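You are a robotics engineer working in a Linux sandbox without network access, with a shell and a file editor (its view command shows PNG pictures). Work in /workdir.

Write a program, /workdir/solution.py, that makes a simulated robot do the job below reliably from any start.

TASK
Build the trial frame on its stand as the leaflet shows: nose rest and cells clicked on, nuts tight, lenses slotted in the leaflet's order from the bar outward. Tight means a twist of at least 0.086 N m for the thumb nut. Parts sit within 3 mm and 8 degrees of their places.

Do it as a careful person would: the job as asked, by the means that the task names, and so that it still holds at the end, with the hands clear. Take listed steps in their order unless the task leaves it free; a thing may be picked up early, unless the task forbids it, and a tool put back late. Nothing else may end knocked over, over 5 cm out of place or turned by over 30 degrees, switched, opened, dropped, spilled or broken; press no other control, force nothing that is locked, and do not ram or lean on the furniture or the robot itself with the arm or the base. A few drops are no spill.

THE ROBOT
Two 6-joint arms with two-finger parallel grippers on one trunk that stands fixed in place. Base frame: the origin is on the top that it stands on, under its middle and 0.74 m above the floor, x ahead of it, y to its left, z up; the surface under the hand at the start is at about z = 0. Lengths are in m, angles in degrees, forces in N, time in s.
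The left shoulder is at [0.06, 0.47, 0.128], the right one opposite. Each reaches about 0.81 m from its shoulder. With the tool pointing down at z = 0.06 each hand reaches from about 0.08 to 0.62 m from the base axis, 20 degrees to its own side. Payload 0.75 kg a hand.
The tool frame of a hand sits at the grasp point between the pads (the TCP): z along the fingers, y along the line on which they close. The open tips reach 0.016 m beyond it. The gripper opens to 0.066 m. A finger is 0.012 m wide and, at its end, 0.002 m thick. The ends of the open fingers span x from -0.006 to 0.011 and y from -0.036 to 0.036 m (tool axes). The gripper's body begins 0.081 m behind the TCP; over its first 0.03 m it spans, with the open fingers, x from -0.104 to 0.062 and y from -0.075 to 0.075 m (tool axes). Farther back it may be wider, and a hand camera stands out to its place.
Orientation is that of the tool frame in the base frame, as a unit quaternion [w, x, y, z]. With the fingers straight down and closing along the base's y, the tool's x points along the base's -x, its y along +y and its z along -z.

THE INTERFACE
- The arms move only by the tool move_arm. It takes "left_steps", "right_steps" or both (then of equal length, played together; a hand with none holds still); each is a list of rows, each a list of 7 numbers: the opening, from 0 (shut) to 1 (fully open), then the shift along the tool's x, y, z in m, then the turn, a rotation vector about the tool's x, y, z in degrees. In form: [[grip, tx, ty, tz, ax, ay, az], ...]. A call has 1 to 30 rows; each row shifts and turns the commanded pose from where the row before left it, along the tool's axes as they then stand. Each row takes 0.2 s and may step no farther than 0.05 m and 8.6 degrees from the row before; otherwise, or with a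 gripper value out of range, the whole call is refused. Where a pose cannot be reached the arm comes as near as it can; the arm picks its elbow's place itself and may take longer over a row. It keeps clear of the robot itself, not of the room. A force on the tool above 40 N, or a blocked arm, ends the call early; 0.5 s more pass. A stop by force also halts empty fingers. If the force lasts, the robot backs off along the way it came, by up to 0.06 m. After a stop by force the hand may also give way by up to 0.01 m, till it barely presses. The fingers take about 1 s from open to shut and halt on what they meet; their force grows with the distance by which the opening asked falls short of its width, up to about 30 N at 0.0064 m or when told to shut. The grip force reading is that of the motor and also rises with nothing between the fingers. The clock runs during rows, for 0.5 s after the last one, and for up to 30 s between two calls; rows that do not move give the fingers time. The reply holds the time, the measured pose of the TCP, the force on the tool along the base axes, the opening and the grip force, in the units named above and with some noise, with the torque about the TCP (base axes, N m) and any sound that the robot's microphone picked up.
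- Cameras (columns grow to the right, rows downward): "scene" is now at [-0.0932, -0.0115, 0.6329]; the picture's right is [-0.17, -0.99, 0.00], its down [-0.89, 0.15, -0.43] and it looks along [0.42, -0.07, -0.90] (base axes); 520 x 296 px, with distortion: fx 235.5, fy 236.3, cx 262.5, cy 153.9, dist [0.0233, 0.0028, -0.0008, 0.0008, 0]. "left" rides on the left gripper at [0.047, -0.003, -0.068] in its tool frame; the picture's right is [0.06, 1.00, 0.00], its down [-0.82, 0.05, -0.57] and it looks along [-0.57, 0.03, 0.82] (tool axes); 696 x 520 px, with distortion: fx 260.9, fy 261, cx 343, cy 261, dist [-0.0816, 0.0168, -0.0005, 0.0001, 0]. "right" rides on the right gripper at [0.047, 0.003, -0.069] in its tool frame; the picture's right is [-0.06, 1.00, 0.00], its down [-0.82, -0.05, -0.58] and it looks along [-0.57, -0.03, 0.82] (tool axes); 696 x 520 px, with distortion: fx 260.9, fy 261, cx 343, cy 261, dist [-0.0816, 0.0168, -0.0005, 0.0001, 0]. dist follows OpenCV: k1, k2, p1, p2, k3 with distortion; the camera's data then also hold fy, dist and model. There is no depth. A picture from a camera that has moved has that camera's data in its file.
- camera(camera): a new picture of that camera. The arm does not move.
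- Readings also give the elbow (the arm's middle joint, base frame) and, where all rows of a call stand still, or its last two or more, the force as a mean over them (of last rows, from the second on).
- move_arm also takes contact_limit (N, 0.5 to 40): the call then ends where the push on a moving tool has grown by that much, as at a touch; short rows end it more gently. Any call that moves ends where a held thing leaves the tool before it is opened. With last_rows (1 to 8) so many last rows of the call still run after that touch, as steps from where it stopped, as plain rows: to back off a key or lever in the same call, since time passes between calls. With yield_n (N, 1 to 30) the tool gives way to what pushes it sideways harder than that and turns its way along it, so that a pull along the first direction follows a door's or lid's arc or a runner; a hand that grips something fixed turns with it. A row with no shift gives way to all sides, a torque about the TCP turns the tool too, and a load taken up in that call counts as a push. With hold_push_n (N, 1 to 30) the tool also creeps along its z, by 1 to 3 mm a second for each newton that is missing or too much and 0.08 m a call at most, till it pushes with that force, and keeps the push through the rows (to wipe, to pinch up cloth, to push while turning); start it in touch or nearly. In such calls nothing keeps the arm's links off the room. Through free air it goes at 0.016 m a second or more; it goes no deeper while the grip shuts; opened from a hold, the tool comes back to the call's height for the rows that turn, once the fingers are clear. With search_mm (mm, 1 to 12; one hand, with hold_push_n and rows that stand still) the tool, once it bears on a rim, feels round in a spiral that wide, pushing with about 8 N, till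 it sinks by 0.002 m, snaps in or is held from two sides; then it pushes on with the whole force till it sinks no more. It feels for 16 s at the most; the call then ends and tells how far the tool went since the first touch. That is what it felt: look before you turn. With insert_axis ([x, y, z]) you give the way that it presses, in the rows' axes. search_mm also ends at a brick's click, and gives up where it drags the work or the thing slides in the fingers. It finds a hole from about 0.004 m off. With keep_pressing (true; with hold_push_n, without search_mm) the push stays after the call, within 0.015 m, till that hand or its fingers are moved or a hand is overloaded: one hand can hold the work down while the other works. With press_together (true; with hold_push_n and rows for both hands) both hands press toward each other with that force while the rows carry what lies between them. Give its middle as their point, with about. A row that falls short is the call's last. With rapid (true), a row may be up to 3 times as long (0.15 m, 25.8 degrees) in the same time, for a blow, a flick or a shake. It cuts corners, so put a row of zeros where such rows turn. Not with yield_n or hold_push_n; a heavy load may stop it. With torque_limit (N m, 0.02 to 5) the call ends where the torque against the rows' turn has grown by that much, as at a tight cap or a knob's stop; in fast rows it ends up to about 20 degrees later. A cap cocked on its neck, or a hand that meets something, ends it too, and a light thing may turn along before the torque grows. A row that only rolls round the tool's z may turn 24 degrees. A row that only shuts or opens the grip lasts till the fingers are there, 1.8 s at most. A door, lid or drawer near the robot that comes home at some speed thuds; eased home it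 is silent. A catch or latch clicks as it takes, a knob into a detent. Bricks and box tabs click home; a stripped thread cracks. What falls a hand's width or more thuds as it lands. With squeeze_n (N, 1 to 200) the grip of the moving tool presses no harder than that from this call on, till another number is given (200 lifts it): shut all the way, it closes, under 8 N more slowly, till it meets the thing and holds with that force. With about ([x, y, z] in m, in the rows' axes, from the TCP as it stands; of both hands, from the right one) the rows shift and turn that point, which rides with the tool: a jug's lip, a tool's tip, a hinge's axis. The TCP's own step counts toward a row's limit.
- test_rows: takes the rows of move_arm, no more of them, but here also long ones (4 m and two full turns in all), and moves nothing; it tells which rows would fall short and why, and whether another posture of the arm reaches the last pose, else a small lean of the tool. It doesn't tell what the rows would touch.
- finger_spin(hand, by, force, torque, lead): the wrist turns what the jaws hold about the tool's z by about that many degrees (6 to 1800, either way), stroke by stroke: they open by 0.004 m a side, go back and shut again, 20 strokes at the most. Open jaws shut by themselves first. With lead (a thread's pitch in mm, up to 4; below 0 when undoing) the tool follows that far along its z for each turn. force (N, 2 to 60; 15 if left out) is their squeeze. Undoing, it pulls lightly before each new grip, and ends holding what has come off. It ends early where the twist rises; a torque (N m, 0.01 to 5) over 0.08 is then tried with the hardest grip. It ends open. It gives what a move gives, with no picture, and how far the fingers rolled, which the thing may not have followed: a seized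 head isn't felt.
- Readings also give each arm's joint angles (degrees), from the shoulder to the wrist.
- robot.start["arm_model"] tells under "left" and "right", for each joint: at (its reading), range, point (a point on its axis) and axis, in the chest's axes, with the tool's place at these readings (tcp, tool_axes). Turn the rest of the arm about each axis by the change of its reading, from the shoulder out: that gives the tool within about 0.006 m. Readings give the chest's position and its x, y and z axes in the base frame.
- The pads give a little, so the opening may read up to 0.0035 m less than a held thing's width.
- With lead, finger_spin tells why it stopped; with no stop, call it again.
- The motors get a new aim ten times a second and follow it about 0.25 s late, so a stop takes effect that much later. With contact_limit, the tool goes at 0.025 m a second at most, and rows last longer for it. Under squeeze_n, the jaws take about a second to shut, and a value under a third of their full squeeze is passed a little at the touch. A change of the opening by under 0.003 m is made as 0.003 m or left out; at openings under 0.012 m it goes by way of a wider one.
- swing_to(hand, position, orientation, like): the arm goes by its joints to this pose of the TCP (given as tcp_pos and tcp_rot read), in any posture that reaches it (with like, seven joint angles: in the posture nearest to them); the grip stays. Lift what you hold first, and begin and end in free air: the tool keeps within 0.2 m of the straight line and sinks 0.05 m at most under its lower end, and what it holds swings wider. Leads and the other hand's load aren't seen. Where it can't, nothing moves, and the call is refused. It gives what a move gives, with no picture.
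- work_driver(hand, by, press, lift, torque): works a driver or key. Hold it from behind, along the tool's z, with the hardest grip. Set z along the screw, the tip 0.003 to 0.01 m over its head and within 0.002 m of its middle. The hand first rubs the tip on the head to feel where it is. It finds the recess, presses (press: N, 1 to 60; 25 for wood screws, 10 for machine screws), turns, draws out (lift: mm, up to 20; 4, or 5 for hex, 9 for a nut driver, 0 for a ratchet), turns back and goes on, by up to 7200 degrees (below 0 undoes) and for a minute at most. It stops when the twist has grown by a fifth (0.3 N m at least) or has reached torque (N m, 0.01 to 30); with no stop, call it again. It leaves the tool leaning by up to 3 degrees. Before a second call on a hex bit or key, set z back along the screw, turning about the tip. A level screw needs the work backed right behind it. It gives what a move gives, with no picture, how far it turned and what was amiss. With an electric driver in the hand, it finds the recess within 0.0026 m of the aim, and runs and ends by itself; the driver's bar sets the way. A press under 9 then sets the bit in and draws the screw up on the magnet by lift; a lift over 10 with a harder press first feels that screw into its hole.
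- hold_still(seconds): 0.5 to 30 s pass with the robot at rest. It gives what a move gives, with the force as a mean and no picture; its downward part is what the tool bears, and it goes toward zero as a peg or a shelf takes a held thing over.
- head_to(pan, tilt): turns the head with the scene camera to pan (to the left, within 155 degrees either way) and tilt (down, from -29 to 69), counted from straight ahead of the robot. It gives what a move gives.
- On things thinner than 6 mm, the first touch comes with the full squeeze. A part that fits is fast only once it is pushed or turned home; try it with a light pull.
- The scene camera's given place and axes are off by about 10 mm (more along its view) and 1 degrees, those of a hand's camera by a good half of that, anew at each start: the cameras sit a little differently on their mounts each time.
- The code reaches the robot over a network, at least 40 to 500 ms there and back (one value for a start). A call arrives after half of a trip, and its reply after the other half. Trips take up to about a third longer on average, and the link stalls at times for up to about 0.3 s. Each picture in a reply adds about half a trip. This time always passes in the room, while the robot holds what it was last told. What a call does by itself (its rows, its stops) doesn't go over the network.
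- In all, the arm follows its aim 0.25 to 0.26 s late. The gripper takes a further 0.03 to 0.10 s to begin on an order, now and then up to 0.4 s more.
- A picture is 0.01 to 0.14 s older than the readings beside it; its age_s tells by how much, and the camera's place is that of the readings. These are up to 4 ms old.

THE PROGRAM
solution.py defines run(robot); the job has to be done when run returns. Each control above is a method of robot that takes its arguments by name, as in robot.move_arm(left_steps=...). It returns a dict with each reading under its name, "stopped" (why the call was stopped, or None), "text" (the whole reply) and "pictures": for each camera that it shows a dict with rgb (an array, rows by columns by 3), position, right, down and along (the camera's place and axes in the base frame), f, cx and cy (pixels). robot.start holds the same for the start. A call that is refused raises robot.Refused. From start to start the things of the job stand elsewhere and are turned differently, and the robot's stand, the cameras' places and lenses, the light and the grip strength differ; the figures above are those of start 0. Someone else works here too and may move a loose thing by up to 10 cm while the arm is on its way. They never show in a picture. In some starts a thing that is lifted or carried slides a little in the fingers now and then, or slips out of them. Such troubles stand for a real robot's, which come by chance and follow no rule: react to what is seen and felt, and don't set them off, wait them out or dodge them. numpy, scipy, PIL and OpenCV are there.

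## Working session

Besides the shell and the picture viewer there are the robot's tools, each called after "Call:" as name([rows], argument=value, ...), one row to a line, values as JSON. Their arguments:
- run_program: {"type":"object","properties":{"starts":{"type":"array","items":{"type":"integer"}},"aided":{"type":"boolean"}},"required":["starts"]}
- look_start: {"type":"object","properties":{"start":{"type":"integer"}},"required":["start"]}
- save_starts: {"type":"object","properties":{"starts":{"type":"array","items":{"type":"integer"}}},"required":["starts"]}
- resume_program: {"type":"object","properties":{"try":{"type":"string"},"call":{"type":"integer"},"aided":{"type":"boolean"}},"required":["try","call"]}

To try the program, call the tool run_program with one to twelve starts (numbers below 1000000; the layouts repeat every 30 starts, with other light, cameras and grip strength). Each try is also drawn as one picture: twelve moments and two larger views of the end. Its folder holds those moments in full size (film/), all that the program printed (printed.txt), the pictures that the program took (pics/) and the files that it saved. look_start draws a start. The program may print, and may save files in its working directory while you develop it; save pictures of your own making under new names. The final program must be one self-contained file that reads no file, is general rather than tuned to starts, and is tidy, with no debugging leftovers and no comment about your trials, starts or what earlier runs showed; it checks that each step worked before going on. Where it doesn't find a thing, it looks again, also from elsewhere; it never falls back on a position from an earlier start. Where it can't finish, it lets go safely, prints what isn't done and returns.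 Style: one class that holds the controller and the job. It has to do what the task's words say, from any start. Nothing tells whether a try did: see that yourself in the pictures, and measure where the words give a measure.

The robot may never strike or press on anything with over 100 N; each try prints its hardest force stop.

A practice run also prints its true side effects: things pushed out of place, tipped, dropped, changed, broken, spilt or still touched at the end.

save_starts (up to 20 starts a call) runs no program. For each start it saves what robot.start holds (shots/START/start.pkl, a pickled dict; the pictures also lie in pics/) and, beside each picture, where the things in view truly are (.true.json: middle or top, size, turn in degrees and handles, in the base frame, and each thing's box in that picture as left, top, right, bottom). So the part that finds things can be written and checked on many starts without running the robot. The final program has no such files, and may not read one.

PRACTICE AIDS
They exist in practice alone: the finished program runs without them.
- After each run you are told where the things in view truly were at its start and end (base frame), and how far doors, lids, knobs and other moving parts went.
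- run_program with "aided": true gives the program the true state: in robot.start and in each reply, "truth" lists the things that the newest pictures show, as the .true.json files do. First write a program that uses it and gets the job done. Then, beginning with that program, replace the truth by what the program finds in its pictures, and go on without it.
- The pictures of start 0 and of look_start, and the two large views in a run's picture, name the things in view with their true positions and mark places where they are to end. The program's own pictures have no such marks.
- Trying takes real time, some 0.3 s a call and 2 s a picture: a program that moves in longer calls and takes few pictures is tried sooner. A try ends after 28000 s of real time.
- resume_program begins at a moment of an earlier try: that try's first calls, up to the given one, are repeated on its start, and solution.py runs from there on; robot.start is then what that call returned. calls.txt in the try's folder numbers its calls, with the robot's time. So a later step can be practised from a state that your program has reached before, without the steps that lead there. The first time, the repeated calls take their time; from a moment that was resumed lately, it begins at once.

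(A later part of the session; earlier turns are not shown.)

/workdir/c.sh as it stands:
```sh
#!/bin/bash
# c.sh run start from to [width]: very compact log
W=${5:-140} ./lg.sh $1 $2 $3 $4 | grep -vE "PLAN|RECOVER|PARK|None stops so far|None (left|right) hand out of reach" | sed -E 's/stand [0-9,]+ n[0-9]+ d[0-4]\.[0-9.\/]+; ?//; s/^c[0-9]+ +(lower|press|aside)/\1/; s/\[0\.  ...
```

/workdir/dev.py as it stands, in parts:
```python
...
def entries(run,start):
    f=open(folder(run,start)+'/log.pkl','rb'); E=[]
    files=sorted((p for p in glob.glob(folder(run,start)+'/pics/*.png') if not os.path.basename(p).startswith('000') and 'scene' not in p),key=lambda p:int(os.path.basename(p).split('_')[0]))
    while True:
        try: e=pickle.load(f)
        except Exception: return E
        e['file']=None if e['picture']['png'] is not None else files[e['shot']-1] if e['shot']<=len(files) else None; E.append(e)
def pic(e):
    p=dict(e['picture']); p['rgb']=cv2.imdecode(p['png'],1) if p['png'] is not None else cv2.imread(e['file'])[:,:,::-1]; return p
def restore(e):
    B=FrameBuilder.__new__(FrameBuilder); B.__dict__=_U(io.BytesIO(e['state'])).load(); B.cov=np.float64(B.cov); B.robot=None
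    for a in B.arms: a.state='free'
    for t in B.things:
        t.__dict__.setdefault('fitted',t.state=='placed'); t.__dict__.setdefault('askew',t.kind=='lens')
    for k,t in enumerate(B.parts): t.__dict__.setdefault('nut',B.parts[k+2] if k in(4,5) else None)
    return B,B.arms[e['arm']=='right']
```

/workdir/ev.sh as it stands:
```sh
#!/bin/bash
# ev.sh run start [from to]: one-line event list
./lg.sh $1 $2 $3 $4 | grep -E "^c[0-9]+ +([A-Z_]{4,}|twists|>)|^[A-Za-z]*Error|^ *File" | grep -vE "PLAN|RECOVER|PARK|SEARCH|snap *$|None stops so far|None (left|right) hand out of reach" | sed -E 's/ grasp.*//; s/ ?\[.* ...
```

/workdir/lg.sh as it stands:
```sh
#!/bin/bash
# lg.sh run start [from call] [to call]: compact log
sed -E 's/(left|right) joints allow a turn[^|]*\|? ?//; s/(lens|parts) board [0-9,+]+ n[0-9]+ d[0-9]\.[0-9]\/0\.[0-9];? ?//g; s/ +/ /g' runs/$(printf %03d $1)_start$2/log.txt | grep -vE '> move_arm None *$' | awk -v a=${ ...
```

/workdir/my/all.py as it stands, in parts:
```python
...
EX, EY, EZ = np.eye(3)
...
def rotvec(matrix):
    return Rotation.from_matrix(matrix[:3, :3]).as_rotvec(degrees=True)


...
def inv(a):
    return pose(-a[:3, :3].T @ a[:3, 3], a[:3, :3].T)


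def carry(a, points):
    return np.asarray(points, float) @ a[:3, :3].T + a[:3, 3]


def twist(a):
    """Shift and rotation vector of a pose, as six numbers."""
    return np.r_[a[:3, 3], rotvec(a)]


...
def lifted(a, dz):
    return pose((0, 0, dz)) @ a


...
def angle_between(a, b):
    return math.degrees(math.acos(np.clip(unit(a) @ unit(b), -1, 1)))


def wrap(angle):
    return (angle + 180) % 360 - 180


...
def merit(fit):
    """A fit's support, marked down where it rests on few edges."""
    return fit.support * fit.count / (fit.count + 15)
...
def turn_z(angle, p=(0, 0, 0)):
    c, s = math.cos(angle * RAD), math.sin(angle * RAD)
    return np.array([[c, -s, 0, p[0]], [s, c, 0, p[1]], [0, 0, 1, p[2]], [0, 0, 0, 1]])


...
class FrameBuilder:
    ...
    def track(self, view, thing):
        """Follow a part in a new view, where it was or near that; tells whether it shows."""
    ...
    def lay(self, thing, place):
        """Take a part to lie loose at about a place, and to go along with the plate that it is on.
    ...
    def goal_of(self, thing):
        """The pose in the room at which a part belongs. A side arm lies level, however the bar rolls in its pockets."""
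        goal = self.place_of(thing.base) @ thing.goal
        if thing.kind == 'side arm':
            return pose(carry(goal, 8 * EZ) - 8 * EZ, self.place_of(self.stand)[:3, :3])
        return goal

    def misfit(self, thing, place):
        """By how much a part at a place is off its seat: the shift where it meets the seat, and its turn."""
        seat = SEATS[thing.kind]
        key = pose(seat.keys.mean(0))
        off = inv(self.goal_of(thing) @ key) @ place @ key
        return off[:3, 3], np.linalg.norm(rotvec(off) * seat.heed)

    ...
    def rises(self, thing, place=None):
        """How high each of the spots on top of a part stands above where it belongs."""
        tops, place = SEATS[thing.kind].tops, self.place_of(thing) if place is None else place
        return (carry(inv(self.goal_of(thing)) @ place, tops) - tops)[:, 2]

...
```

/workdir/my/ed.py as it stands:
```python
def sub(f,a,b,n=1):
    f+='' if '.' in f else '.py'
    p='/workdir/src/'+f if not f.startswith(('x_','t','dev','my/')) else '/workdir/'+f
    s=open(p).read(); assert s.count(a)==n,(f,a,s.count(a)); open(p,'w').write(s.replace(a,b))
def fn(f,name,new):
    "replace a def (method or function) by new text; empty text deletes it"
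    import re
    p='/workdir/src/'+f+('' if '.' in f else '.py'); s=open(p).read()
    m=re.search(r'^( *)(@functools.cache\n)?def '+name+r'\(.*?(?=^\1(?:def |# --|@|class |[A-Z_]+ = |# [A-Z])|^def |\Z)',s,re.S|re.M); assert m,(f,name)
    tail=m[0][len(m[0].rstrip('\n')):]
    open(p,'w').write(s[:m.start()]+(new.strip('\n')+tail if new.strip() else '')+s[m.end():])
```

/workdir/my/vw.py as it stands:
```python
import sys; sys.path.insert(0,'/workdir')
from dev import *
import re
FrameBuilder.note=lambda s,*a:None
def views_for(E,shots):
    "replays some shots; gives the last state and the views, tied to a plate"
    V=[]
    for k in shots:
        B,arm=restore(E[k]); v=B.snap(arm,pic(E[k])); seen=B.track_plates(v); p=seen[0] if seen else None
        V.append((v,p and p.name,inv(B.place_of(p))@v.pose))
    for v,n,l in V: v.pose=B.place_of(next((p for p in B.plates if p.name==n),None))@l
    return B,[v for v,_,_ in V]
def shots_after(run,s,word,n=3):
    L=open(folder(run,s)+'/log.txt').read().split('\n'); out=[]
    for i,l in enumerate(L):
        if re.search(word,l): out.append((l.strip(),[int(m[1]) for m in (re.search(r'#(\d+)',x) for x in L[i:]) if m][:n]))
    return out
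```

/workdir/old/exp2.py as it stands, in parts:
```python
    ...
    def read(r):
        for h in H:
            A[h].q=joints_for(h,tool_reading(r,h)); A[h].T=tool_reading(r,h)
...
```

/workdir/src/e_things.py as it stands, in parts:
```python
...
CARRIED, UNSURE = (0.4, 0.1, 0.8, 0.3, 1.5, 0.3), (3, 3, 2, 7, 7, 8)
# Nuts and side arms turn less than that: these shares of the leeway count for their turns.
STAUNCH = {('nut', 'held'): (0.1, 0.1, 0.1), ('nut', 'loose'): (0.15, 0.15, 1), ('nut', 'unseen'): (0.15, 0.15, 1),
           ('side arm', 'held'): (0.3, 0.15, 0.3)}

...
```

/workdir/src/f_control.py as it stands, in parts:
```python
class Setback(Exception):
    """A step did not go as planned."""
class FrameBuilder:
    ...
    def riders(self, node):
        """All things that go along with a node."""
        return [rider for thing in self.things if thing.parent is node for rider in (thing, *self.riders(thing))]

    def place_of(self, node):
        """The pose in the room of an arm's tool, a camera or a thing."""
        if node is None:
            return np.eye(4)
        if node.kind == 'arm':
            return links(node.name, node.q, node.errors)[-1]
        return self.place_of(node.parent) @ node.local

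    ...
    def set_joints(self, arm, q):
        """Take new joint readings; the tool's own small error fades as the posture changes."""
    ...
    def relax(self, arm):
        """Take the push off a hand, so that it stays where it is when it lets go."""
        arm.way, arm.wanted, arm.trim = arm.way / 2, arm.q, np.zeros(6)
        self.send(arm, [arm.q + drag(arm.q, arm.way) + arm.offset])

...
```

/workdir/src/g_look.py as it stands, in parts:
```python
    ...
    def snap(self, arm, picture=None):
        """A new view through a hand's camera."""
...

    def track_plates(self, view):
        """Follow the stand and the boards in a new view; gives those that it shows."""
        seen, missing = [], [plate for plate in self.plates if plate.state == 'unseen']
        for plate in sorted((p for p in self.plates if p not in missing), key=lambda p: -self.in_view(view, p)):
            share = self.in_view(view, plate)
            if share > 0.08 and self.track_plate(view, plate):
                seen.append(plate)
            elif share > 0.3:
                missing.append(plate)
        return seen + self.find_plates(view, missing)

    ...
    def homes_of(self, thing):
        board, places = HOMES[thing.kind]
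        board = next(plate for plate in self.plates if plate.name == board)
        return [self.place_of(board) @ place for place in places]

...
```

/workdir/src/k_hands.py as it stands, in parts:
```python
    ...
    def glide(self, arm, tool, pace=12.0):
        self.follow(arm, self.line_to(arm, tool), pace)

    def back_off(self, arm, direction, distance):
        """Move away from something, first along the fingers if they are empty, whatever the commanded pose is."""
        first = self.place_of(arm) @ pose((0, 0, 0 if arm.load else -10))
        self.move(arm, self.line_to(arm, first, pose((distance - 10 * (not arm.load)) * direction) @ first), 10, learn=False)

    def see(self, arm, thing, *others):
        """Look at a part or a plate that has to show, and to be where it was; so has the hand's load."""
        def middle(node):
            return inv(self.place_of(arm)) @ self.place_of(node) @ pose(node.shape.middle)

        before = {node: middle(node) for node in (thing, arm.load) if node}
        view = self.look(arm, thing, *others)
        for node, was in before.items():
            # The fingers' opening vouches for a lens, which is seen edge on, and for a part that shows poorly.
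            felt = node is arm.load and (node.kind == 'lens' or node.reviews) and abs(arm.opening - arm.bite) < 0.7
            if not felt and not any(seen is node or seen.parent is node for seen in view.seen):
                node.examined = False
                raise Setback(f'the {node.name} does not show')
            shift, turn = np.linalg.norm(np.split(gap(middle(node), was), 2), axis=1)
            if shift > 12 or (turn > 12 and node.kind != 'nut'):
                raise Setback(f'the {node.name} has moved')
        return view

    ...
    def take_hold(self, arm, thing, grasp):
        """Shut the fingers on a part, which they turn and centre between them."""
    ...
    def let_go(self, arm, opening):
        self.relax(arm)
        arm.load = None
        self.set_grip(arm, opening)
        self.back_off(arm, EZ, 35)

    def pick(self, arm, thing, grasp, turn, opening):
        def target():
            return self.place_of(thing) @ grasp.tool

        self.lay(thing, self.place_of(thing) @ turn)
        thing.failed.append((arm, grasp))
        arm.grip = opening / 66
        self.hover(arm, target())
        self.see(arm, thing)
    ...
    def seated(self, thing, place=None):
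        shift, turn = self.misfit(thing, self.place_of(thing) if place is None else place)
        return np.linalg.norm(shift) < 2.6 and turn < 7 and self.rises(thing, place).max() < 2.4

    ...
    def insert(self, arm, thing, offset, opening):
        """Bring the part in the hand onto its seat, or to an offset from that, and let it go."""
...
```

```bash
cd /workdir && python - <<'E'
import sys; sys.path.insert(0,'my')
from ed import *
sub('k_hands.py',"""        self.relax(arm)
        self.take_hold(arm, thing, grasp)
        self.back_off(arm, EZ, 25)
        self.see(arm, thing)
        thing.failed.pop()
""","""        self.relax(arm)
        plate, foot = thing.parent, self.place_of(arm)
        self.take_hold(arm, thing, grasp)
        self.back_off(arm, EZ, 25)
        view = self.see(arm, thing)
        if plate and plate not in view.seen and self.tipped(view, plate):
            self.glide(arm, foot, 4)
            self.lay(thing, self.place_of(thing))
            self.let_go(arm, opening)
            thing.examined = False
            raise Setback(f'the {thing.name} sticks to the {plate.name}')
        thing.failed.pop()
""")
sub('g_look.py',"""    def track_plates(self, view):""",'''    def tipped(self, view, plate):
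        """Whether a view shows a plate lifted at one side."""
        fit = self.fit(view, plate, 30, lifted(self.place_of(plate), 6), (4, 4, 8, 5, 5, 3))
        return fit.support > 0.6 and fit.count > 300 and angle_between(fit.place[:3, 2], EZ) > 2

    def track_plates(self, view):''')
E
cat > my/q52.py <<'E'
# replay the two looks of each lens pick; print the lens's pose relative to its holder
exec(open('dev.py').read())
for a in sys.argv[1:]:
    run,s=map(int,a.split(':')); E=entries(run,s); o=[]
    for p,e in zip(E,E[1:]):
        if 'pick' in e['where'] and 'approach' in e['where'] and 'approach' not in p['where']:
            B,arm=restore(p); t=next(t for t in B.parts if not t.done)
            if t.kind!='lens': continue
            B.lay(t,B.place_of(t))
            home=lambda:min(B.homes_of(t),key=lambda h:np.linalg.norm(h[:3,3]-B.place_of(t)[:3,3]))
            v=B.snap(arm,pic(p)); B.track_plates(v); m1=merit(B.fit(v,t)); s1=B.track(v,t)
            B2,arm2=restore(e); B.set_joints(arm,arm2.q); arm.opening=arm2.opening
            v=B.snap(arm,pic(e)); B.track_plates(v); m2=merit(B.fit(v,t)); s2=B.track(v,t); r2=twist(inv(home())@B.place_of(t))
            o.append(f"{t.name[:3]}{'' if t.state=='slotted' else ' LOOSE'} {m1*100:.0f}{'' if s1 else '!'},{m2*100:.0f}{'' if s2 else '!'} y{r2[1]:.1f} t{r2[3]:.1f} w{r2[5]:.1f} r{r2[4]:.0f}")
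    print(a,'; '.join(o))
E
python my/q52.py 35:97 35:81 35:100 35:77 35:84 35:80 30:85 30:61 30:63 30:64| cut -c1-400
```

```text
35:97 red 59,57 y0.0 t-0.0 w-0.0 r-3; bla 55,52 y-0.0 t-0.1 w0.1 r-5; yel 48,38 y-0.1 t-0.2 w-0.1 r-4; blu 46,42 y-0.0 t-0.1 w-0.0 r-3; gre 64,44 y0.2 t0.3 w-0.1 r-8
35:81 red 58,50 y-0.1 t-0.3 w-0.0 r-3; bla 57,59 y0.0 t-0.1 w-0.0 r-2; yel 49,59 y-0.0 t-0.0 w-0.1 r-4; blu 50,42 y0.2 t0.7 w-0.0 r-10; blu 61,60 y0.1 t0.0 w0.1 r81; gre 33,22! y-0.1 t0.1 w-0.0 r-9; gre 64,39 y-0.1 t-0.1 w-0.5 r28; gre 50,46 y-0.1 t-0.1 w-0.0 r32; whi 48,44 y0.1 t0.5 w0.1 r-7; whi 58,48 y-0.1 t-0.1 w0.3 r78
35:100 red 52,61 y0.1 t0.0 w-0.1 r-3; bla 53,51 y-0.2 t-0.2 w-0.0 r-8; yel 59,50 y0.1 t0.2 w-0.1 r-7; blu 48,45 y0.2 t-0.5 w0.1 r-2; blu 56,58 y0.3 t-0.3 w-0.1 r-70; gre 54,53 y-0.1 t-0.2 w0.1 r-6; whi 63,53 y-0.0 t-0.3 w0.0 r-4
35:77 red 72,64 y0.1 t0.2 w-0.0 r-4; bla 50,57 y-0.1 t-0.1 w-0.0 r-5; yel 66,51 y0.1 t0.3 w-0.1 r-4; blu 66,54 y0.2 t0.3 w-0.1 r-4; gre 61,52 y0.2 t0.3 w-0.1 r-4
35:84 red 62,61 y0.1 t-0.0 w-0.0 r-3; bla 60,61 y0.0 t0.1 w0.0 r-5; yel 56,47 y-0.0 t-0.1 w-0.0 r-4; blu 62,64 y-0.1 t-0.0 w-0.0 r-4; gre 58,56 y-0.1 t-0.0 w-0.0 r-5; gre LOOSE 61,23! y-5.2 t45.7 w-97.6 r-98
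35:80 red 70,69 y0.1 t0.1 w0.1 r-3; bla 54,65 y0.1 t0.2 w-0.0 r-3; yel 75,68 y0.0 t0.0 w0.1 r-3; blu 77,73 y-0.0 t-0.0 w0.1 r-5; gre 65,62 y0.1 t0.1 w0.0 r-3; whi 70,72 y0.0 t-0.1 w0.0 r-3
30:85 red 56,53 y0.1 t0.0 w0.0 r-3; bla 60,45 y-0.3 t-0.3 w-0.1 r-4; yel 68,68 y0.0 t0.0 w-0.0 r-3; blu 78,76 y0.0 t0.0 w-0.0 r-5; gre 67,69 y0.0 t0.0 w-0.0 r-5; whi 71,73 y0.0 t0.0 w0.0 r-5
30:61 red 66,69 y-0.0 t0.0 w-0.0 r-3; bla 33,56 y0.2 t0.3 w0.1 r-5; yel 77,69 y0.0 t-0.0 w-0.0 r-3; blu 68,64 y0.0 t-0.0 w0.0 r-3; gre 62,67 y-0.0 t0.1 w0.1 r-5; whi 77,71 y0.0 t-0.1 w0.1 r-4
30:63 red 63,55 y0.1 t0.2 w0.1 r-4; bla 48,45 y0.1 t0.2 w-0.1 r-5; yel 69,65 y0.1 t0.1 w0.1 r-5; blu 54,71 y-0.0 t-0.0 w-0.0 r-4; gre 65,58 y-0.1 t-0.1 w0.1 r-5; whi 60,51 y-0.0 t-0.2 w0.0 r-5
30:64 red 71,55 y-0.1 t-0.3 w-0.0 r-4; bla 63,57 y-0.2 t-0.3 w0.0 r-4; yel 75,66 y0.1 t0.2 w-0.1 r-4; blu 61,48 y-0.1 t-0.2 w-0.1 r-4; gre 64,47 y-0.1 t-0.2 w-0.0 r-4; whi 59,50 y-0.1 t-0.3 w-0.1 r-4
```

```bash
cd /workdir && cat > my/q56.py <<'E'
# lens in the hand at the last look before it is lowered: believed pose in the hand, true yaw against the stand
exec(open('dev.py').read())
TN={'red lens':'minus sphere lens','black lens':'plus sphere lens','yellow lens':'minus cylinder lens','blue lens':'plus cylinder lens','green lens':'filter lens','white lens':'prism lens'}
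for a in sys.argv[1:]:
    run,s=map(int,a.split(':')); E=entries(run,s); o=[]
    for p,e in zip(E,E[1:]):
        if 'insert' in p['where'] and 'approach' in p['where'] and 'approach' not in e['where']:
            B,arm=restore(p); t=arm.load
            if not t or t.kind!='lens': continue
            n=t.local[:3,1]*np.sign(t.local[1,1])
            T={x['name']:x for x in p['truth']}; st=T.get('trial frame stand'); l=T.get(TN[t.name])
            d=''
            if st and l:
                S=turn_z(st['yaw'],np.array(st['centre'])*(1000,1000,0)); c=carry(inv(S),np.array(l['centre'])*1000); b=carry(inv(B.place_of(B.stand))@B.place_of(t),t.shape.middle)
                d=f" true{wrap(l['yaw']-st['yaw']):.0f} err{(b-c).round(0).astype(int)}"
            o.append(f"{t.name[:3]} w{np.degrees(n[0]):.1f} t{np.degrees(n[2]):.1f}"+d)
    print(a,'; '.join(o))
E
python my/q56.py 35:97 35:81 35:100 35:77 35:84 35:80 35:82 35:118 30:85 30:61 30:63 30:64| cut -c1-400
```

```text
35:97 red w-1.1 t2.0 true2 err[0 0 1]; bla w-1.6 t2.3 true0 err[-1  0 -4]; yel w-1.2 t1.7 true2 err[ 0  0 -1]; blu w-0.1 t0.1 true-1 err[ 0 -1 -1]
35:81 red w-0.9 t-0.1 true1 err[0 0 2]; bla w-1.1 t-0.4 true2 err[ 0 -1  0]; yel w0.4 t0.2 true0 err[0 0 0]; blu w-0.4 t-0.5 true-178 err[0 1 1]; gre w-0.9 t-0.1 true1 err[0 1 2]; whi w0.1 t-0.1 true-179 err[-1  0  4]
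35:100 red w-0.2 t0.5 true-1 err[-1  0  1]; bla w0.5 t1.2 true-2 err[1 0 1]; yel w0.0 t0.0 true-1 err[1 0 7]; blu w-0.1 t0.1 true-2 err[1 1 1]; gre w0.2 t0.0 true-1 err[1 0 1]; whi w-0.3 t-0.2 true-2 err[0 0 5]; whi w-1.7 t-0.7 true0 err[0 0 6]
35:77 red w-0.4 t0.2 true0 err[ 0 -1  1]; bla w-1.3 t0.1 true2 err[ 2  0 -1]; yel w-4.2 t1.2 true4 err[0 2 1]; yel w-4.6 t1.8 true5 err[-3  1  0]; blu w-0.6 t-0.1 true1 err[0 0 1]
35:84 red w-1.4 t1.8 true2 err[0 0 0]; bla w-0.3 t2.2 true0 err[0 0 2]; yel w-1.5 t1.7 true2 err[ 0 -1  0]; blu w-0.1 t0.3 true0 err[0 1 1]; gre w-5.6 t2.1 true6 err[-18  -3   1]; gre w-6.2 t2.4 true1 err[-21  -4   0]
35:80 red w0.4 t0.0 true-2 err[ 0 -1  3]; bla w0.0 t-0.6 true0 err[-1  0  2]; yel w0.4 t-0.1 true-2 err[-1  0  3]; blu w0.2 t-0.7 true0 err[1 0 3]; gre w-0.1 t-0.3 true-2 err[-1  0  3]; whi w0.5 t0.2 true-1 err[-1  0  2]
35:82 red w-0.2 t0.1 true0 err[-1  0  1]; bla w-0.3 t0.2 true1 err[0 0 1]; yel w-0.2 t0.1 true0 err[-1  0  4]; blu w-0.1 t-0.0 true0 err[ 0 -1  0]; gre w-0.3 t0.1 true1 err[0 0 5]; whi w-0.2 t-0.2 true0 err[0 0 2]
35:118 red w0.4 t0.3 true0 err[-1  0  1]; bla w-0.0 t0.3 true0 err[-1  0  7]; yel w-0.1 t0.2 true-2 err[ 4 -2  7]; yel w-0.3 t0.3 true0 err[0 0 1]; blu w-0.7 t0.3 true0 err[0 0 2]; gre w-0.3 t0.4 true0 err[1 0 2]; whi w-0.4 t0.3 true0 err[0 0 4]
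30:85 red w0.0 t0.2 true0 err[-1  1  1]; bla w-0.5 t0.1 true0 err[-1  0  2]; yel w0.0 t0.0 true0 err[0 0 1]; blu w-0.1 t-0.1 true0 err[ 0 -1  1]; gre w-0.4 t-0.1 true0 err[0 0 1]; whi w-0.2 t0.1 true0 err[1 0 1]
30:61 red w-0.1 t0.3 true-1 err[0 0 0]; bla w0.0 t0.1 true1 err[0 0 4]; yel w-0.4 t0.0 true0 err[0 1 1]; blu w0.0 t0.1 true0 err[-1 -1  1]; gre w0.2 t-0.2 true-2 err[0 0 3]; whi w-0.4 t0.1 true0 err[-1  0  1]
30:63 red w1.0 t0.1 true0 err[0 1 0]; bla w1.0 t0.2 true-1 err[0 0 0]; yel w1.0 t0.7 true0 err[2 0 1]; blu w-0.1 t-1.0 true0 err[1 1 1]; gre w0.3 t-0.8 true1 err[-1  0  0]; whi w-0.1 t1.4 true-1 err[0 0 2]
30:64 red w-0.4 t1.2 true0 err[-2  0  1]; bla w-0.8 t0.5 true1 err[0 0 2]; yel w-0.4 t-0.3 true0 err[-2  0  1]; blu w-1.5 t1.5 true1 err[ 0 -1  3]; gre w-0.8 t1.1 true0 err[0 0 2]; whi w-0.5 t0.5 true0 err[-1  0  3]
```

```bash
cd /workdir && for s in 80 82 90 95 100 103 118 119; do echo "== $s"; M=1500 ./ev.sh 35 $s | sed -E 's/ ?pk [lr] [A-Za-z]+;c[0-9]+ ins [lr] ([A-Za-z]+);/ +\1/g; s/ (run|tight) [LR]nut[-0-9 .]*;//g; s/c[0-9]+ str [LR]cell;/s/g'; done; cat my/q34.py | head -30
```

```text
== 80
c0 SURVEY; +bar ex nose; pk l nose;c82 ho nose;c101 ins r nose; ex Lcell; pk l Lcell;c161 ho Lcell;c178 ins r Lcell;c207 push Lcell;c233 push Lcell; ex Rcell; pk l Rcell;c277 ho Rcell;c303 ins r Rcell; +Larm ex Larm; ex Rarm; +Rarm ex Rarm; ex Lnut; +Lnut twists 5:11 13 14; ex Rnut; pk l Rnut;c643 lay l Rnut; +Rnut twists 30:11 15 16; +red +black +yellow +blue +green +whitesc1106 !Rhand does not come into line;ssssc1185 CHECK_FRAME;

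== 82
c0 SURVEY; +bar +nose ex Lcell; pk l Lcell;c114 ho Lcell;c131 ins r Lcell;c161 push Lcell; ex Rcell; pk l Rcell;c205 ho Rcell;c222 ins r Rcell; +Larmc280 !bar is not as it was; ex bar;c288 ins l Larm; ex Larm; +Rarm ex Rarm; +Lnut twists 49:10 16 18; ex Rnut; +Rnut twists 44:-2 8 6; twists 13:11 12 21; +red +black +yellow +blue +green +whitessssc1151 CHECK_FRAME;

== 90
c0 SURVEY; +bar FIND nose; ex nose; pk l nose;c88 ho nose;c105 ins r nose; +Lcell ex Rcell; pk l Rcell;c207 ho Rcell;c224 ins r Rcell;c253 push Rcell; +Larm ex Larm; +Rarm ex Rarm; ex Lnut; +Lnutc515 !Lnut is not between the fingers; ex Lnut; twists 38:11 12 16; ex Rnut; +Rnutc637 > move_arm stopped in row 2 (Lhand): the held thing Lthe tool; the commanded pose is ;c637 !Larm was stopped: stopped in row 2 (Lhand): the held thing Lthe tool; the commanded ; twists 53:10 15 12; +red +black +yellow +blue +green +whitessssc1073 CHECK_FRAME;

== 95
c0 SURVEY; +bar ex nose; pk l nose;c78 ho nose;c95 ins r nose; +Lcellc166 push Lcell; +Rcell +Larm ex Larm; +Rarm ex Rarm; ex Lnut; +Lnut twists 32:10 12 15; ex Rnut; pk l Rnut;c510 lay l Rnut; +Rnut twists 36:10 7 15; +red +black +yellow +blue +green ex green; LOSE green; FIND green; ex green; pk l green;c936 ho green;c953 ins r green; +whitessssc1089 CHECK_FRAME;

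== 100
c0 SURVEY; +bar ex nose; pk l nose;c84 ho nose;c101 ins r nose; +Lcell +Rcellc212 push Rcell; +Larm ex Larm; +Rarmc308 !Rarm does not go in;c309 ins l Rarm; ex Rarm; ex Lnut; pk l Lnut;c342 !Lnut does not show; ex Lnut; +Lnut twists 28:9 13 14; ex Rnut; +Rnut twists 60:1 6 7; twists 8:9 13 12; +red +black +yellow pk r blue;c938 !blue is not between the fingers as it should be; ex blue; pk r blue;c961 ho blue;c985 ins l blue; +green +whitec1082 !white does not go in;c1083 ins r white;ssssc1200 CHECK_FRAME; ex red;ssc1244 CHECK_FRAME;

== 103
c0 SURVEY; +bar ex nose; +nosec120 push nose; +Lcellc181 push Lcell; ex Rcell; pk l Rcell;c219 ho Rcell;c243 ins r Rcell;c266 !Rcell does not go in;c267 ho Rcell;c284 ho Rcell;c302 ins r Rcell;c332 push Rcell; +Larm ex Larm; +Rarm ex Rarm; ex Lnut; +Lnut twists 36:11 14 18; ex Rnut; pk l Rnut;c685 !fingers do not get down beside the Rnut; ex Rnut; pk l Rnut;c708 ho Rnut;c726 ins r Rnut;c729 !bar is not as it was; ex bar;c736 lay r Rnut; +Rnut twists 34:12 14 14; pk r red;c951 ho red;c970 ho red;c988 ins r red; +black pk r yellow;c1062 ho yellow;c1081 ho yellow;c1099 ho yellow;c1117 ins l yellow; +blue +green +whitec1243 !stand does not show;c1244 SURVEY;c1246 ins r white;c1252 !stand does not show;c1253 SURVEY;c1256 ins r white;c1258 !stand does not show;c1259 SURVEY;c1261 ins r white;c1265 !stand does not show;c1266 SURVEY;c1268 ins r white;ssssc1355 CHECK_FRAME;

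== 118
c0 SURVEY; +bar +nose +Lcellc148 push Lcell; ex Rcell; pk l Rcell;c197 ho Rcell;c214 ins r Rcell;c235 push Rcell;c239 !bar is not as it was; ex bar;c247 push Rcell; +Larm ex Larm; ex Rarm; +Rarm ex Rarm; ex Lnut; +Lnut twists 29:11 11 17; ex Rnut; +Rnut twists 32:12 11 16; +red +black +yellowc855 !yellow does not go in;c856 ho yellow;c881 ho yellow;c911 ins r yellow; +blue pk r green;c977 ho green;c994 ho green;c1012 ins r green; +whitessssc1149 CHECK_FRAME;

== 119
c0 SURVEY; +bar ex nose; +nosec115 push nose; +Lcellc182 push Lcell; +Rcellc235 push Rcell; +Larm ex Larm; +Rarm ex Rarm; ex Lnut; +Lnut twists 33:10 10 18; ex Rnut; +Rnut twists 32:11 12 13; +red +black +yellow +blue +green +whitessssc1048 CHECK_FRAME;

from vw import *
for s in sys.argv[2:]:
    run,s=int(sys.argv[1]),int(s); E={e['shot']:e for e in entries(run,s)}
    for l,sh in shots_after(run,s,'CHECK_FRAME'):
        B,V=views_for(E,sh); o=[]; t=time.time()
        T={t['name']:t for k in sh for t in E[k]['truth']}
        for p in B.parts[8:]:
            f=B.seat_fit(V,p); tt=[t for n,t in T.items() if p.name.split()[0] in n and 'lens' in n]
            o.append(f"{p.name[:5]} {merit(f)*100:.0f} roll {rotvec(inv(B.goal_of(p))@f.place)[1]:.0f} true {tt[0]['tilt'] if tt else '?'}{'' if B.seated(p,f.place) else ' NO'}")
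        print(s,f'{time.time()-t:.0f}s','; '.join(o),flush=True)
```

```bash
cd /workdir && python - <<'E'
import sys; sys.path.insert(0,'my')
from ed import *
sub('e_things.py',"""# Nuts and side arms turn less than that: these shares of the leeway count for their turns.""","""# Some parts turn less than that: these shares of the leeway count for their turns.""")
sub('e_things.py',"""('side arm', 'held'): (0.3, 0.15, 0.3)}""","""('side arm', 'held'): (0.3, 0.15, 0.3), ('lens', 'held'): (0.6, 1, 0.4)}""")
E
./c.sh 35 103 934 992 130 | cut -c1-200; echo; ./c.sh 35 103 1236 1275 130 | cut -c1-200
```

```text
c934 twists 34 1 4 1 3 -1 -0 5 5 -1 3 -1 1 2 6 4 6 5 4 6 2 7 9 12 11 8 5 2 4 -0 -0 5 12 14 14 [ 0. -0.7]
c937 #151 L bar 43,41 n181 d1.0/0.2; right nut 57,57 n68 d1.1/0.4
c937 sits True [ 0.1 0.1 -0.3] 0.38 [-0.3]
c937 PICK right red lens grasp[ 0. 0. 38.]z[-0.7 0. -0.7]y[0. 1.] 26.70
c939 #152 R red lens 54,54 n82 d1.4/3.1
c941 #153 R red lens 57,57 n96 d0.3/0.5
aside [1.]; lower -0.99 -0.95 [ 1. -0.1 2.7] [1.5 0.8]; c949 opening 1.90
c951 #154 R !red lens 25,22 n22
c951 HAND_OVER red lens grasp[ 0. -3.]z[0. 1.]y[-1. 0.] [ 222.4 5.5 174.5 -57.5 58.3 -141. ]
c955 #155 R red lens 42,42 n22 d0.5/1.5
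c957 #156 L red lens 70,71 n157 d1.7/0.8
c959 #157 L red lens 72 n211 d0.9/0.8
c961 #158 L red lens 68,69 n241 d0.3/0.7
aside [0.5]; c967 opening 36.50
c970 #159 L red lens 63,63 n247 d0.4/1.3
c970 HAND_OVER red lens grasp[ 0. 0. 38.]z[-0.7 0. -0.7]y[0. 1.] [ 222.3 5.6 174.8 -59.5 59.7 -140.9]
c973 #160 L red lens 66,66 n244 d0.0/0.4
c975 #161 R red lens 70 n81 d0.7/0.2
c977 #162 R red lens 68,68 n106 d0.5/0.2
c979 #163 R red lens 72 n118 d0.1/0.2
aside [0.6]; c985 opening 1.90
c988 #164 R red lens 47,47 n17 d0.1/0.2
c988 INSERT right red lens [ 0. 0. 10. 0. 0.] 16.70
c991 #165 R red lens 45,40 n14 d0.1/0.6; left cell 35,35 n41 d1.8/2.3; !bar 0,0 n0

c1236 #217 R !parts board 29,18+3 n77; white lens 67,67 n197 d0.7/2.4
c1236 INSERT right white lens [ 0. 0. 10. 0. 0.] 8.70
c1241 #218 R !stand 44,45 n245; white lens 50,53 n197 d0.9/0.6; right cell 59,61 n77 d0.9/0.2; bar 38,40 n135 d0.9/0.2
c1243 #219 R !stand 43,46 n330; white lens 38,39 n197 d0.1/0.3; right cell 47,50 n487 d0.5/0.4
c1243 SETBACK the stand does not show
c1244 SURVEY
c1246 #220 L 
c1246 INSERT right white lens [ 0. 0. 10. 0. 0.] 8.70
c1250 #221 R !stand 44,45 n249; white lens 52,54 n197 d0.7/0.2; right cell 57,60 n73 d1.1/0.7; bar 41,48 n131 d0.8/0.8
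c1252 #222 R !stand 46,50 n332; white lens 46,45 n198 d0.3/0.7; right cell 50,50 n464 d0.8/0.7
c1252 SETBACK the stand does not show
c1253 SURVEY
c1256 #223 L 
c1256 INSERT right white lens [ 0. 0. 10. 0. 0.] 8.70
c1258 #224 R !stand 45,47 n239; white lens 58,61 n197 d1.1/0.2; right cell 64,66 n64 d0.2/0.1; !bar 39,52 n99
c1258 SETBACK the stand does not show
c1259 SURVEY
c1261 #225 L 
c1261 INSERT right white lens [ 0. 0. 10. 0. 0.] 8.70
c1263 #226 R !stand 42,46 n237; white lens 53,55 n198 d1.0/0.2; right cell 58,60 n75 d0.3/0.6; bar 39,42 n132 d0.2/0.7
c1265 #227 R !stand 46,48 n327; white lens 43,44 n198 d0.1/0.3; right cell 49,49 n451 d0.2/0.4
c1265 SETBACK the stand does not show
c1266 SURVEY
c1268 #228 L 
c1268 INSERT right white lens [ 0. 0. 10. 0. 0.] 8.70
c1270 #229 R !stand 45,48 n240; white lens 60,61 n198 d1.1/0.7; right cell 58,59 n73 d0.5/0.4; bar 38,45 n129 d0.3/0.5
c1272 #230 R white lens 39,42 n195 d0.1/0.1; right cell 50,52 n451 d0.5/0.5
```

```bash
cd /workdir && P=1 T=0 BOX=0,0,696,520 Z=1.1 python v.py 35 103 218 219 
```

```text
(no output)
```

View /workdir/my/a.png

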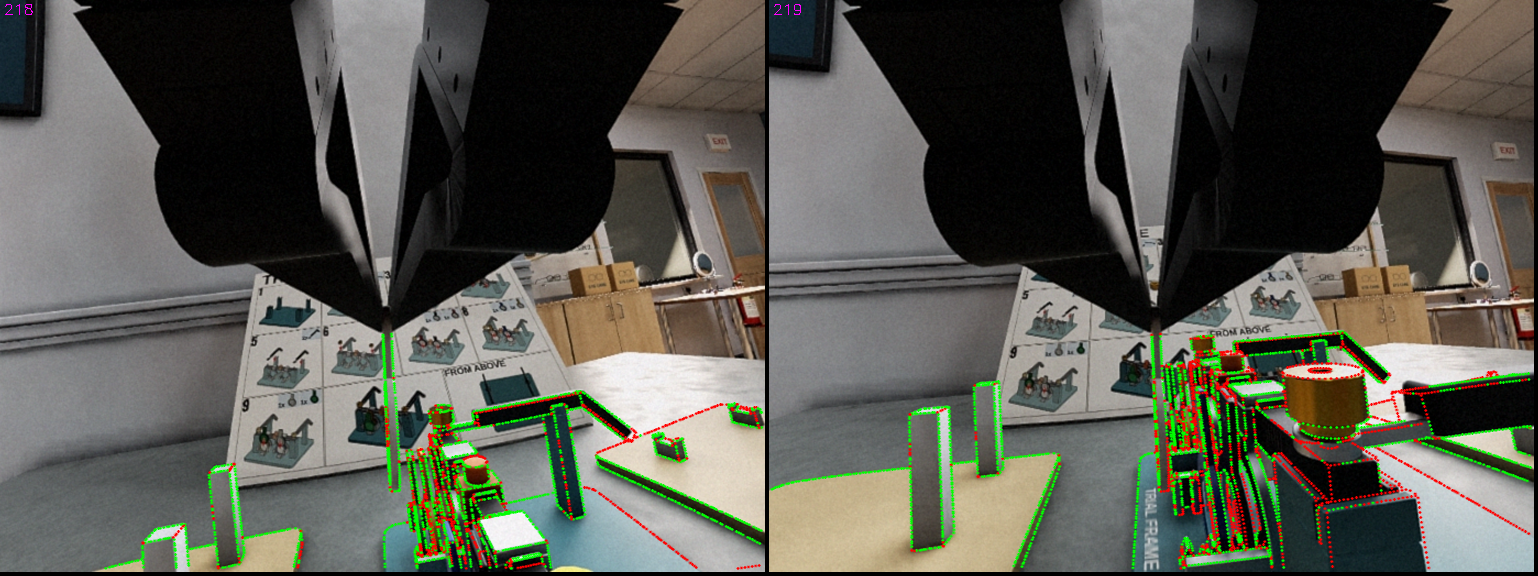

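```bash
cd /workdir && python - <<'E'
import sys; sys.path.insert(0,'my')
from ed import *
sub('k_hands.py',"""if not felt and not any(seen is node or seen.parent is node for seen in view.seen):""","""if not felt and not {node, *self.riders(node)} & set(view.seen):""")
E
for s in 77 84 82 103 118; do echo "== $s"; c=$(grep "bar is not as" runs/035_start$s/log.txt | head -1 | sed -E 's/.* c([0-9]+) .*/\1/'); ./c.sh 35 $s $((c-1)) $((c+22)) 150 | grep -v "^aside" | head -12| cut -c1-170; done
```

```text
== 77
c260 #65 L left side arm 64,64 n242 d0.7/0.1; bar 48,50 n395 d0.6/2.3
c260 SETBACK the bar is not as it was
c261 EXAMINE bar
c264 #66 R stand 70,70 n395 d0.6/0.0
c266 #67 R 
c268 #68 R 
c268 SET_ASIDE left
lower 85.00 83.73 [ 4.5 -5.5 3.1] [-0.7 -0.8]; lower 82.00 79.95 [ 6. -6.7 1.8] [ 0. -0.8]; lower 79.00 79.17 [-3.4 4.5 0.2] [ 0.8 -0.6]; lower 76.00 78.93 [-4.7 3.1] [-0
"solution.py", line 2566, in finish
not self.undone() and not any(part.askew for part in self.parts) or not self.work():

"solution.py", line 2547, in work
== 84
c224 #46 L left side arm 75 n234 d0.2/0.3; bar 53,54 n315 d1.2/1.6
c224 SETBACK the bar is not as it was
c225 EXAMINE bar
c228 #47 R 
c230 #48 R 
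c232 #49 R 
c232 SET_ASIDE left
lower 84.99 85.17 [ 0.4 -1. 1.8] [-0. 0.]; lower 81.99 81.70 [ 0.4 -0.1 2.4] [-0.2 0.3]; lower 78.99 78.82 [ 0.6 -0.1 2.9] [-0.2 0.2]; lower 75.99 75.63 [ 0.9 -0.4 2.7] [
"solution.py", line 2571, in build
any(self.attempt(self.get_bearings) for _ in range(3)) and self.work():

"solution.py", line 2547, in work
== 82
c280 #62 L left side arm 62,64 n301 d0.5/0.1; bar 64,65 n431 d0.9/5.5
c280 SETBACK the bar is not as it was
c281 EXAMINE bar
c284 #63 R 
c286 #64 R stand 71,72 n376 d0.4/0.0
c288 #65 R 
c288 INSERT left left side arm 22.80
c291 #66 L left side arm 63,61 n301 d0.1/0.1; bar 66,66 n434 d0.7/1.8
c293 #67 L left side arm 65,64 n303 d0.0/0.0; bar 64,61 n406 d0.6/0.4
c299 #68 L left side arm 63,63 n306 d0.0/0.0; bar 60,64 n369 d0.3/0.3
== 103
c729 #130 R right nut 60,61 n47 d0.1/0.0; bar 37,47 n128 d2.1/2.8
c729 SETBACK the bar is not as it was
c729 EXAMINE bar
c732 #131 L 
c734 #132 L 
c736 #133 L 
c736 LAY_DOWN right right nut [150. -90. 0. 0. 0. 30.]
c740 #134 R right nut 46,48 n47 d0.2/0.0
lower 6.05 5.70 [ 0.1 -3.3 1.6] [ 0.3 -3.5]; lower 3.05 2.29 [ 0.5 5.9 -1.5] [0.6 2.2]; lower 0.05 0.80 [-1. -4.9 1. ] [-0.3 -1.3]; lower -2.95 0.06 [ 0.9 4. 13.3] [-0.8 
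c749 PICK left right nut grasp[0. 0. 8.5]z[ 0. -0. -1.]y[-1. 0.] [ 0. 0. 0. 0. 0. 60.] 39.60
== 118
c239 #50 R bar 60,58 n213 d0.5/0.6; right cell 50,52 n344 d0.4/0.4
c239 SETBACK the bar is not as it was
c240 EXAMINE bar
c243 #51 L 
c245 #52 L 
c247 #53 L 
c247 PUSH_HOME right cell
c249 #54 L bar 57,57 n198 d0.2/1.6; right cell 39,41 n157 d0.9/1.9
c251 #55 L bar 52,56 n197 d0.3/0.2; right cell 38,36 n165 d0.4/0.3
```

```bash
cd /workdir && python v.py 35 77 63 64 65 68 | cut -c1-250; python v.py 35 82 62 65 | cut -c1-250;  python v.py 35 103 130 133| cut -c1-250; python v.py 35 118 49 50 53| cut -c1-250; python v.py 35 84 44 45 46 49 | cut -c1-250; cat > my/q57.py <<'E'
exec(open('dev.py').read())
for a in sys.argv[1:]:
    run,s,sh=map(int,a.split(':')); E={e['shot']:e for e in entries(run,s)}
    B,arm=restore(E[sh]); bar=B.parts[0]; b0=B.misfit(bar,B.place_of(bar))
    v=B.snap(arm,pic(E[sh])); B.track_plates(v)
    if arm.load: B.track(v,arm.load)
    B.track(v,bar); print(a,'before',b0,'after',twist(inv(B.goal_of(bar))@B.place_of(bar)),B.misfit(bar,B.place_of(bar)),B.rises(bar))
E
python my/q57.py 35:77:65 35:84:46 35:82:62 35:103:130 35:118:50; M=900 ./ev.sh 35 77 260 420;  M=900 ./ev.sh 35 84 220 420
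```

```text
63 bar [-1 -1  0] y0 t11; nose rest [-1  1  2] y0 t11; cell [-32   4  -2] y0 t11; cell [31  4 -2] y0 t11
64 bar [-1 -1  0] y0 t11; nose rest [-1  1  2] y0 t11; cell [-32   4  -2] y0 t11; cell [31  4 -2] y0 t11
65 bar [-1 -1  0] y0 t11; side arm [-71  -2  60] y0 t1; nose rest [-1  1  2] y0 t11; cell [-32   4  -2] y0 t11; cell [31  4 -2] y0 t11
68 bar [-1 -1  0] y0 t11; nose rest [-1  1  2] y0 t11; cell [-32   4  -2] y0 t11; cell [31  4 -2] y0 t11
62 bar [-1 -1  0] y0 t8; side arm [-69   2  62] y0 t0; nose rest [0 1 1] y-1 t8; cell [-32   2   0] y1 t8; cell [31  2  0] y0 t8
65 bar [-1 -1  0] y0 t8; nose rest [0 1 1] y-1 t8; cell [-32   2   0] y1 t8; cell [31  2  0] y0 t8
130 bar [-1 -1  0] y-1 t0; side arm [70  0  0] y0 t0; side arm [-69   0   0] y-1 t0; nose rest [0 0 0] y-3 t0; cell [31 -1  0] y-1 t0; nut [69  1 43] y123 t3; cell [-33   0   0] y-1 t0; nut [-71   0   4] y142 t0
133 bar [-1 -1  0] y-1 t0; side arm [70  0  0] y0 t0; side arm [-69   0   0] y-1 t0; nose rest [0 0 0] y-3 t0; cell [31 -1  0] y-1 t0; cell [-33   0   0] y-1 t0; nut [-71   0   4] y142 t0
49 bar [-2 -1  0] y0 t7; nose rest [-1  1  1] y0 t7; cell [31  1  0] y0 t7; cell [-33   2   0] y0 t7
50 bar [-2 -1  0] y0 t7; nose rest [-1  1  1] y0 t7; cell [31  1  0] y0 t7; cell [-33   2   0] y0 t7
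53 bar [-2 -1  0] y0 t7; nose rest [-1  1  1] y0 t7; cell [31  1  0] y0 t7; cell [-33   2   0] y0 t7
44 bar [-1 -1  0] y0 t10; cell [32  3 -2] y-1 t10; cell [-33   4  -2] y0 t10
45 bar [-1 -1  0] y0 t10; cell [32  3 -2] y-1 t10; cell [-33   4  -2] y0 t10
46 bar [-1 -1  0] y0 t10; side arm [-70  -3  58] y0 t0; nose rest [-1  1  2] y-1 t10; cell [32  3 -2] y-1 t10; cell [-33   4  -2] y0 t10
49 bar [-1 -1  0] y0 t10; nose rest [-1  1  2] y-1 t10; cell [32  3 -2] y-1 t10; cell [-33   4  -2] y0 t10
35:77:65 before (array([-1.04, -0.94,  1.9 ]), np.float64(2.247906415347582)) after [-0.86 -1.78  1.88  6.92  1.17  0.11] (array([-1.1 , -0.33,  1.97]), np.float64(3.0085105770670517)) [2.99 0.76]
35:84:46 before (array([-0.48, -1.05,  2.83]), np.float64(0.9802746489954651)) after [-0.3  -1.35  2.21  2.67  0.28 -0.12] (array([-0.35, -0.79,  2.23]), np.float64(1.1106844567764371)) [2.49 1.94]
35:82:62 before (array([-0.82,  0.03,  3.13]), np.float64(1.5966947038631616)) after [-0.64 -0.1   2.98  4.45  1.3  -0.09] (array([-0.91,  0.84,  3.02]), np.float64(2.2086850011113763)) [4.23 1.73]
35:103:130 before (array([-0.38, -0.14,  0.67]), np.float64(0.7514702840117412)) after [ 1.58  0.25  2.34  0.22  1.73 -0.83] (array([1.22, 0.3 , 2.35]), np.float64(1.9218279910813343)) [4.   0.68]
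35:118:50 before (array([-0.49,  0.13,  2.14]), np.float64(2.7260112396845058)) after [-0.5  -1.24  2.4   6.04  0.52 -0.09] (array([-0.61,  0.03,  2.46]), np.float64(2.472091058888984)) [2.9  1.89]
c260 !bar is not as it was; ex bar;c268 SET_ASIDE left; LOSE Larm;c302 RESEAT bar; ex bar; FIND Larm; ex Larm; pk l Larm;c352 ins l Larm; ex Larm;c385 push Larm; ex Larm; pk l Rarm;c419 ins l Rarm;TimeoutError;

c222 ins l Larm;c224 !bar is not as it was; ex bar;c232 SET_ASIDE left; LOSE Larm;c265 RESEAT bar; FIND Larm; ex Larm; pk l Larm;c312 ins l Larm; ex Larm; ex Rarm; pk l Rarm;c366 ins l Rarm; ex Rarm; pk l Lnut;c408 ins l Lnut;TimeoutError;
```

```bash
cd /workdir && cat > my/q58.py <<'E'
# believed rise of the bar (state before each picture) against its true height
exec(open('dev.py').read())
import collections
for run in (25,30,35):
  for f in sorted(glob.glob(f'runs/{run:03d}_start*')):
    s=int(f.split('start')[1]); E=entries(run,s); C=collections.defaultdict(list)
    for p,e in zip(E,E[1:]):
        T={x['name']:x for x in p['truth'] or []}; b=T.get('bridge bar')
        if not b or 'see_seat' not in p['where']: continue
        B,arm=restore(e); bar=B.parts[0]
        if bar.state!='placed': continue
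        C[round(b['centre'][2]*1000-75.6)].append(B.rises(bar).max())
    print(run,s,' | '.join(f'z{k}: n{len(v)} {min(v):.1f}..{max(v):.1f}' for k,v in sorted(C.items())))
E
python my/q58.py
```

```text
25 60 z0: n11 0.7..1.6 | z26: n1 1.1..1.1
25 65 z0: n23 0.3..1.9
25 67 z0: n23 0.3..1.2
25 68 z0: n22 0.6..1.6
25 70 z0: n24 0.4..2.6 | z26: n1 0.7..0.7 | z27: n1 0.7..0.7 | z28: n1 0.7..0.7
25 71 z0: n24 0.6..1.2
25 72 z0: n10 0.4..0.9 | z3: n4 0.5..8.3 | z4: n1 9.8..9.8 | z39: n1 0.5..0.5
25 73 z0: n25 0.4..4.0
25 74 z0: n24 0.3..2.6
25 75 z0: n22 0.1..1.4
25 78 z0: n26 0.5..3.4
25 83 z0: n23 0.2..2.9
30 61 z0: n26 0.5..1.6
30 62 z0: n27 0.4..3.4
30 63 z0: n29 0.0..5.5
30 64 z0: n24 -1.2..2.0
30 66 z0: n25 0.4..6.4
30 69 z0: n29 0.3..3.3 | z4: n1 3.5..3.5
30 79 z0: n19 0.5..1.6
30 85 z0: n23 0.2..1.2
30 86 z0: n23 0.1..1.0
30 87 z0: n26 0.5..2.6
30 88 z0: n22 -0.1..1.1
30 89 z0: n26 0.5..2.1 | z51: n1 1.1..1.1 | z52: n1 1.1..1.1 | z59: n1 1.1..1.1
35 100 z0: n29 0.4..1.2
35 103 z0: n32 0.5..4.0
35 118 z0: n27 0.0..2.9
35 119 z0: n26 0.6..1.6
35 77 z-1: n2 0.9..0.9 | z0: n28 -0.1..6.8
35 80 z0: n26 0.3..1.3
35 81 z0: n24 -0.2..1.6
35 82 z0: n26 0.0..4.2
35 84 z0: n22 0.2..3.9
35 90 z0: n26 0.2..1.5
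35 95 z0: n25 0.5..1.3
35 97 z-1: n8 1.2..1.2 | z0: n19 0.3..1.2
```

```bash
cd /workdir && python - <<'E'
import sys; sys.path.insert(0,'my')
from ed import *
fn('k_hands.py','seated','''    def seated(self, thing, place=None):
        """Whether a part is down on its seat. A bar that has rolled in its pockets stands a little higher."""
        place = self.place_of(thing) if place is None else place
        shift, turn = self.misfit(thing, place)
        spare = 0.2 * abs(rotvec(inv(self.goal_of(thing)) @ place)[0]) if thing.kind == 'bar' else 0
        return np.linalg.norm(shift) < 2.6 + spare and turn < 7 and self.rises(thing, place).max() < 2.4 + spare
''')
E
./c.sh 35 95 875 915 130 | cut -c1-250; echo; ./c.sh 35 118 835 858 130 | cut -c1-250
```

```text
c880 #147 R green lens 47,56 n69 d2.0/1.3; left cell 34,48 n315 d1.1/2.7
aside [0.8 0.9]; c887 #148 R !green lens 22,24 n43; left cell 28,37 n303 d2.3/4.8
aside [0.3 0.1]; lower 7.50 11.42 [ -4.6 -12.8 -0.2] [ 0.9 -0.7]; lower 4.50 10.85 [-1.2 3.5 6.6] [ 0.7 -1.3]; lower 1.50 -4.32 [ -4.4 -12.5 -2. ] [-0.8 1.8]; c894 #149 R left cell 36,43 n311 d1.2/0.9; !green lens 7,8 n112
c894 sits False [-0. -0.] 0.00 [0.]
c894 EXAMINE green lens
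c899 #150 L 
c901 #151 L stand 66,67 n407 d0.4/0.0
c903 #152 L stand 70,70 n665 d0.7/0.1
c903 LOSE green lens
c903 FIND green lens
c903 SEARCH [green lens] [274. 79.2] 130
c905 #153 L stand 74,74 n545 d0.4/0.1
c907 #154 L 
c909 #155 L stand 66,66 n328 d0.2/0.0
c909 best green lens 24 0.76 [269.1 125. 10.3] up [-0. 1.]
c909 EXAMINE green lens
c911 #156 L stand 74,75 n217 d0.4/0.1
c913 #157 L 
c915 #158 L 
c915 best green lens 1 0.75 [269.1 125. 10.1] up [-0. 1.]
c915 best green lens 24 0.75 [269.1 125. 10.1] up [-0. 1.]
c915 PICK left green lens grasp[0. 3.]z[ 0. -1. -0.3]y[-1. 0.] 61.70

c836 #137 R yellow lens 44,45 n34 d0.1/0.2; left cell 49,54 n174 d0.3/0.4
c842 #138 R !yellow lens 16,41 n35; left cell 28,45 n160 d3.5/6.7
aside [1.5 0.7]; c849 #139 R yellow lens 41,47 n34 d0.1/0.4; left cell 28,41 n160 d1.6/4.6
aside [1.1 1.2]; aside [0.3 0.3]; c855 SETBACK the yellow lens does not go in
c856 HAND_OVER yellow lens grasp[ 0. -3.]z[0. 1.]y[-1. 0.] [ 224.5 6.6 173.3 -40.8 62.4 -150.8]
```

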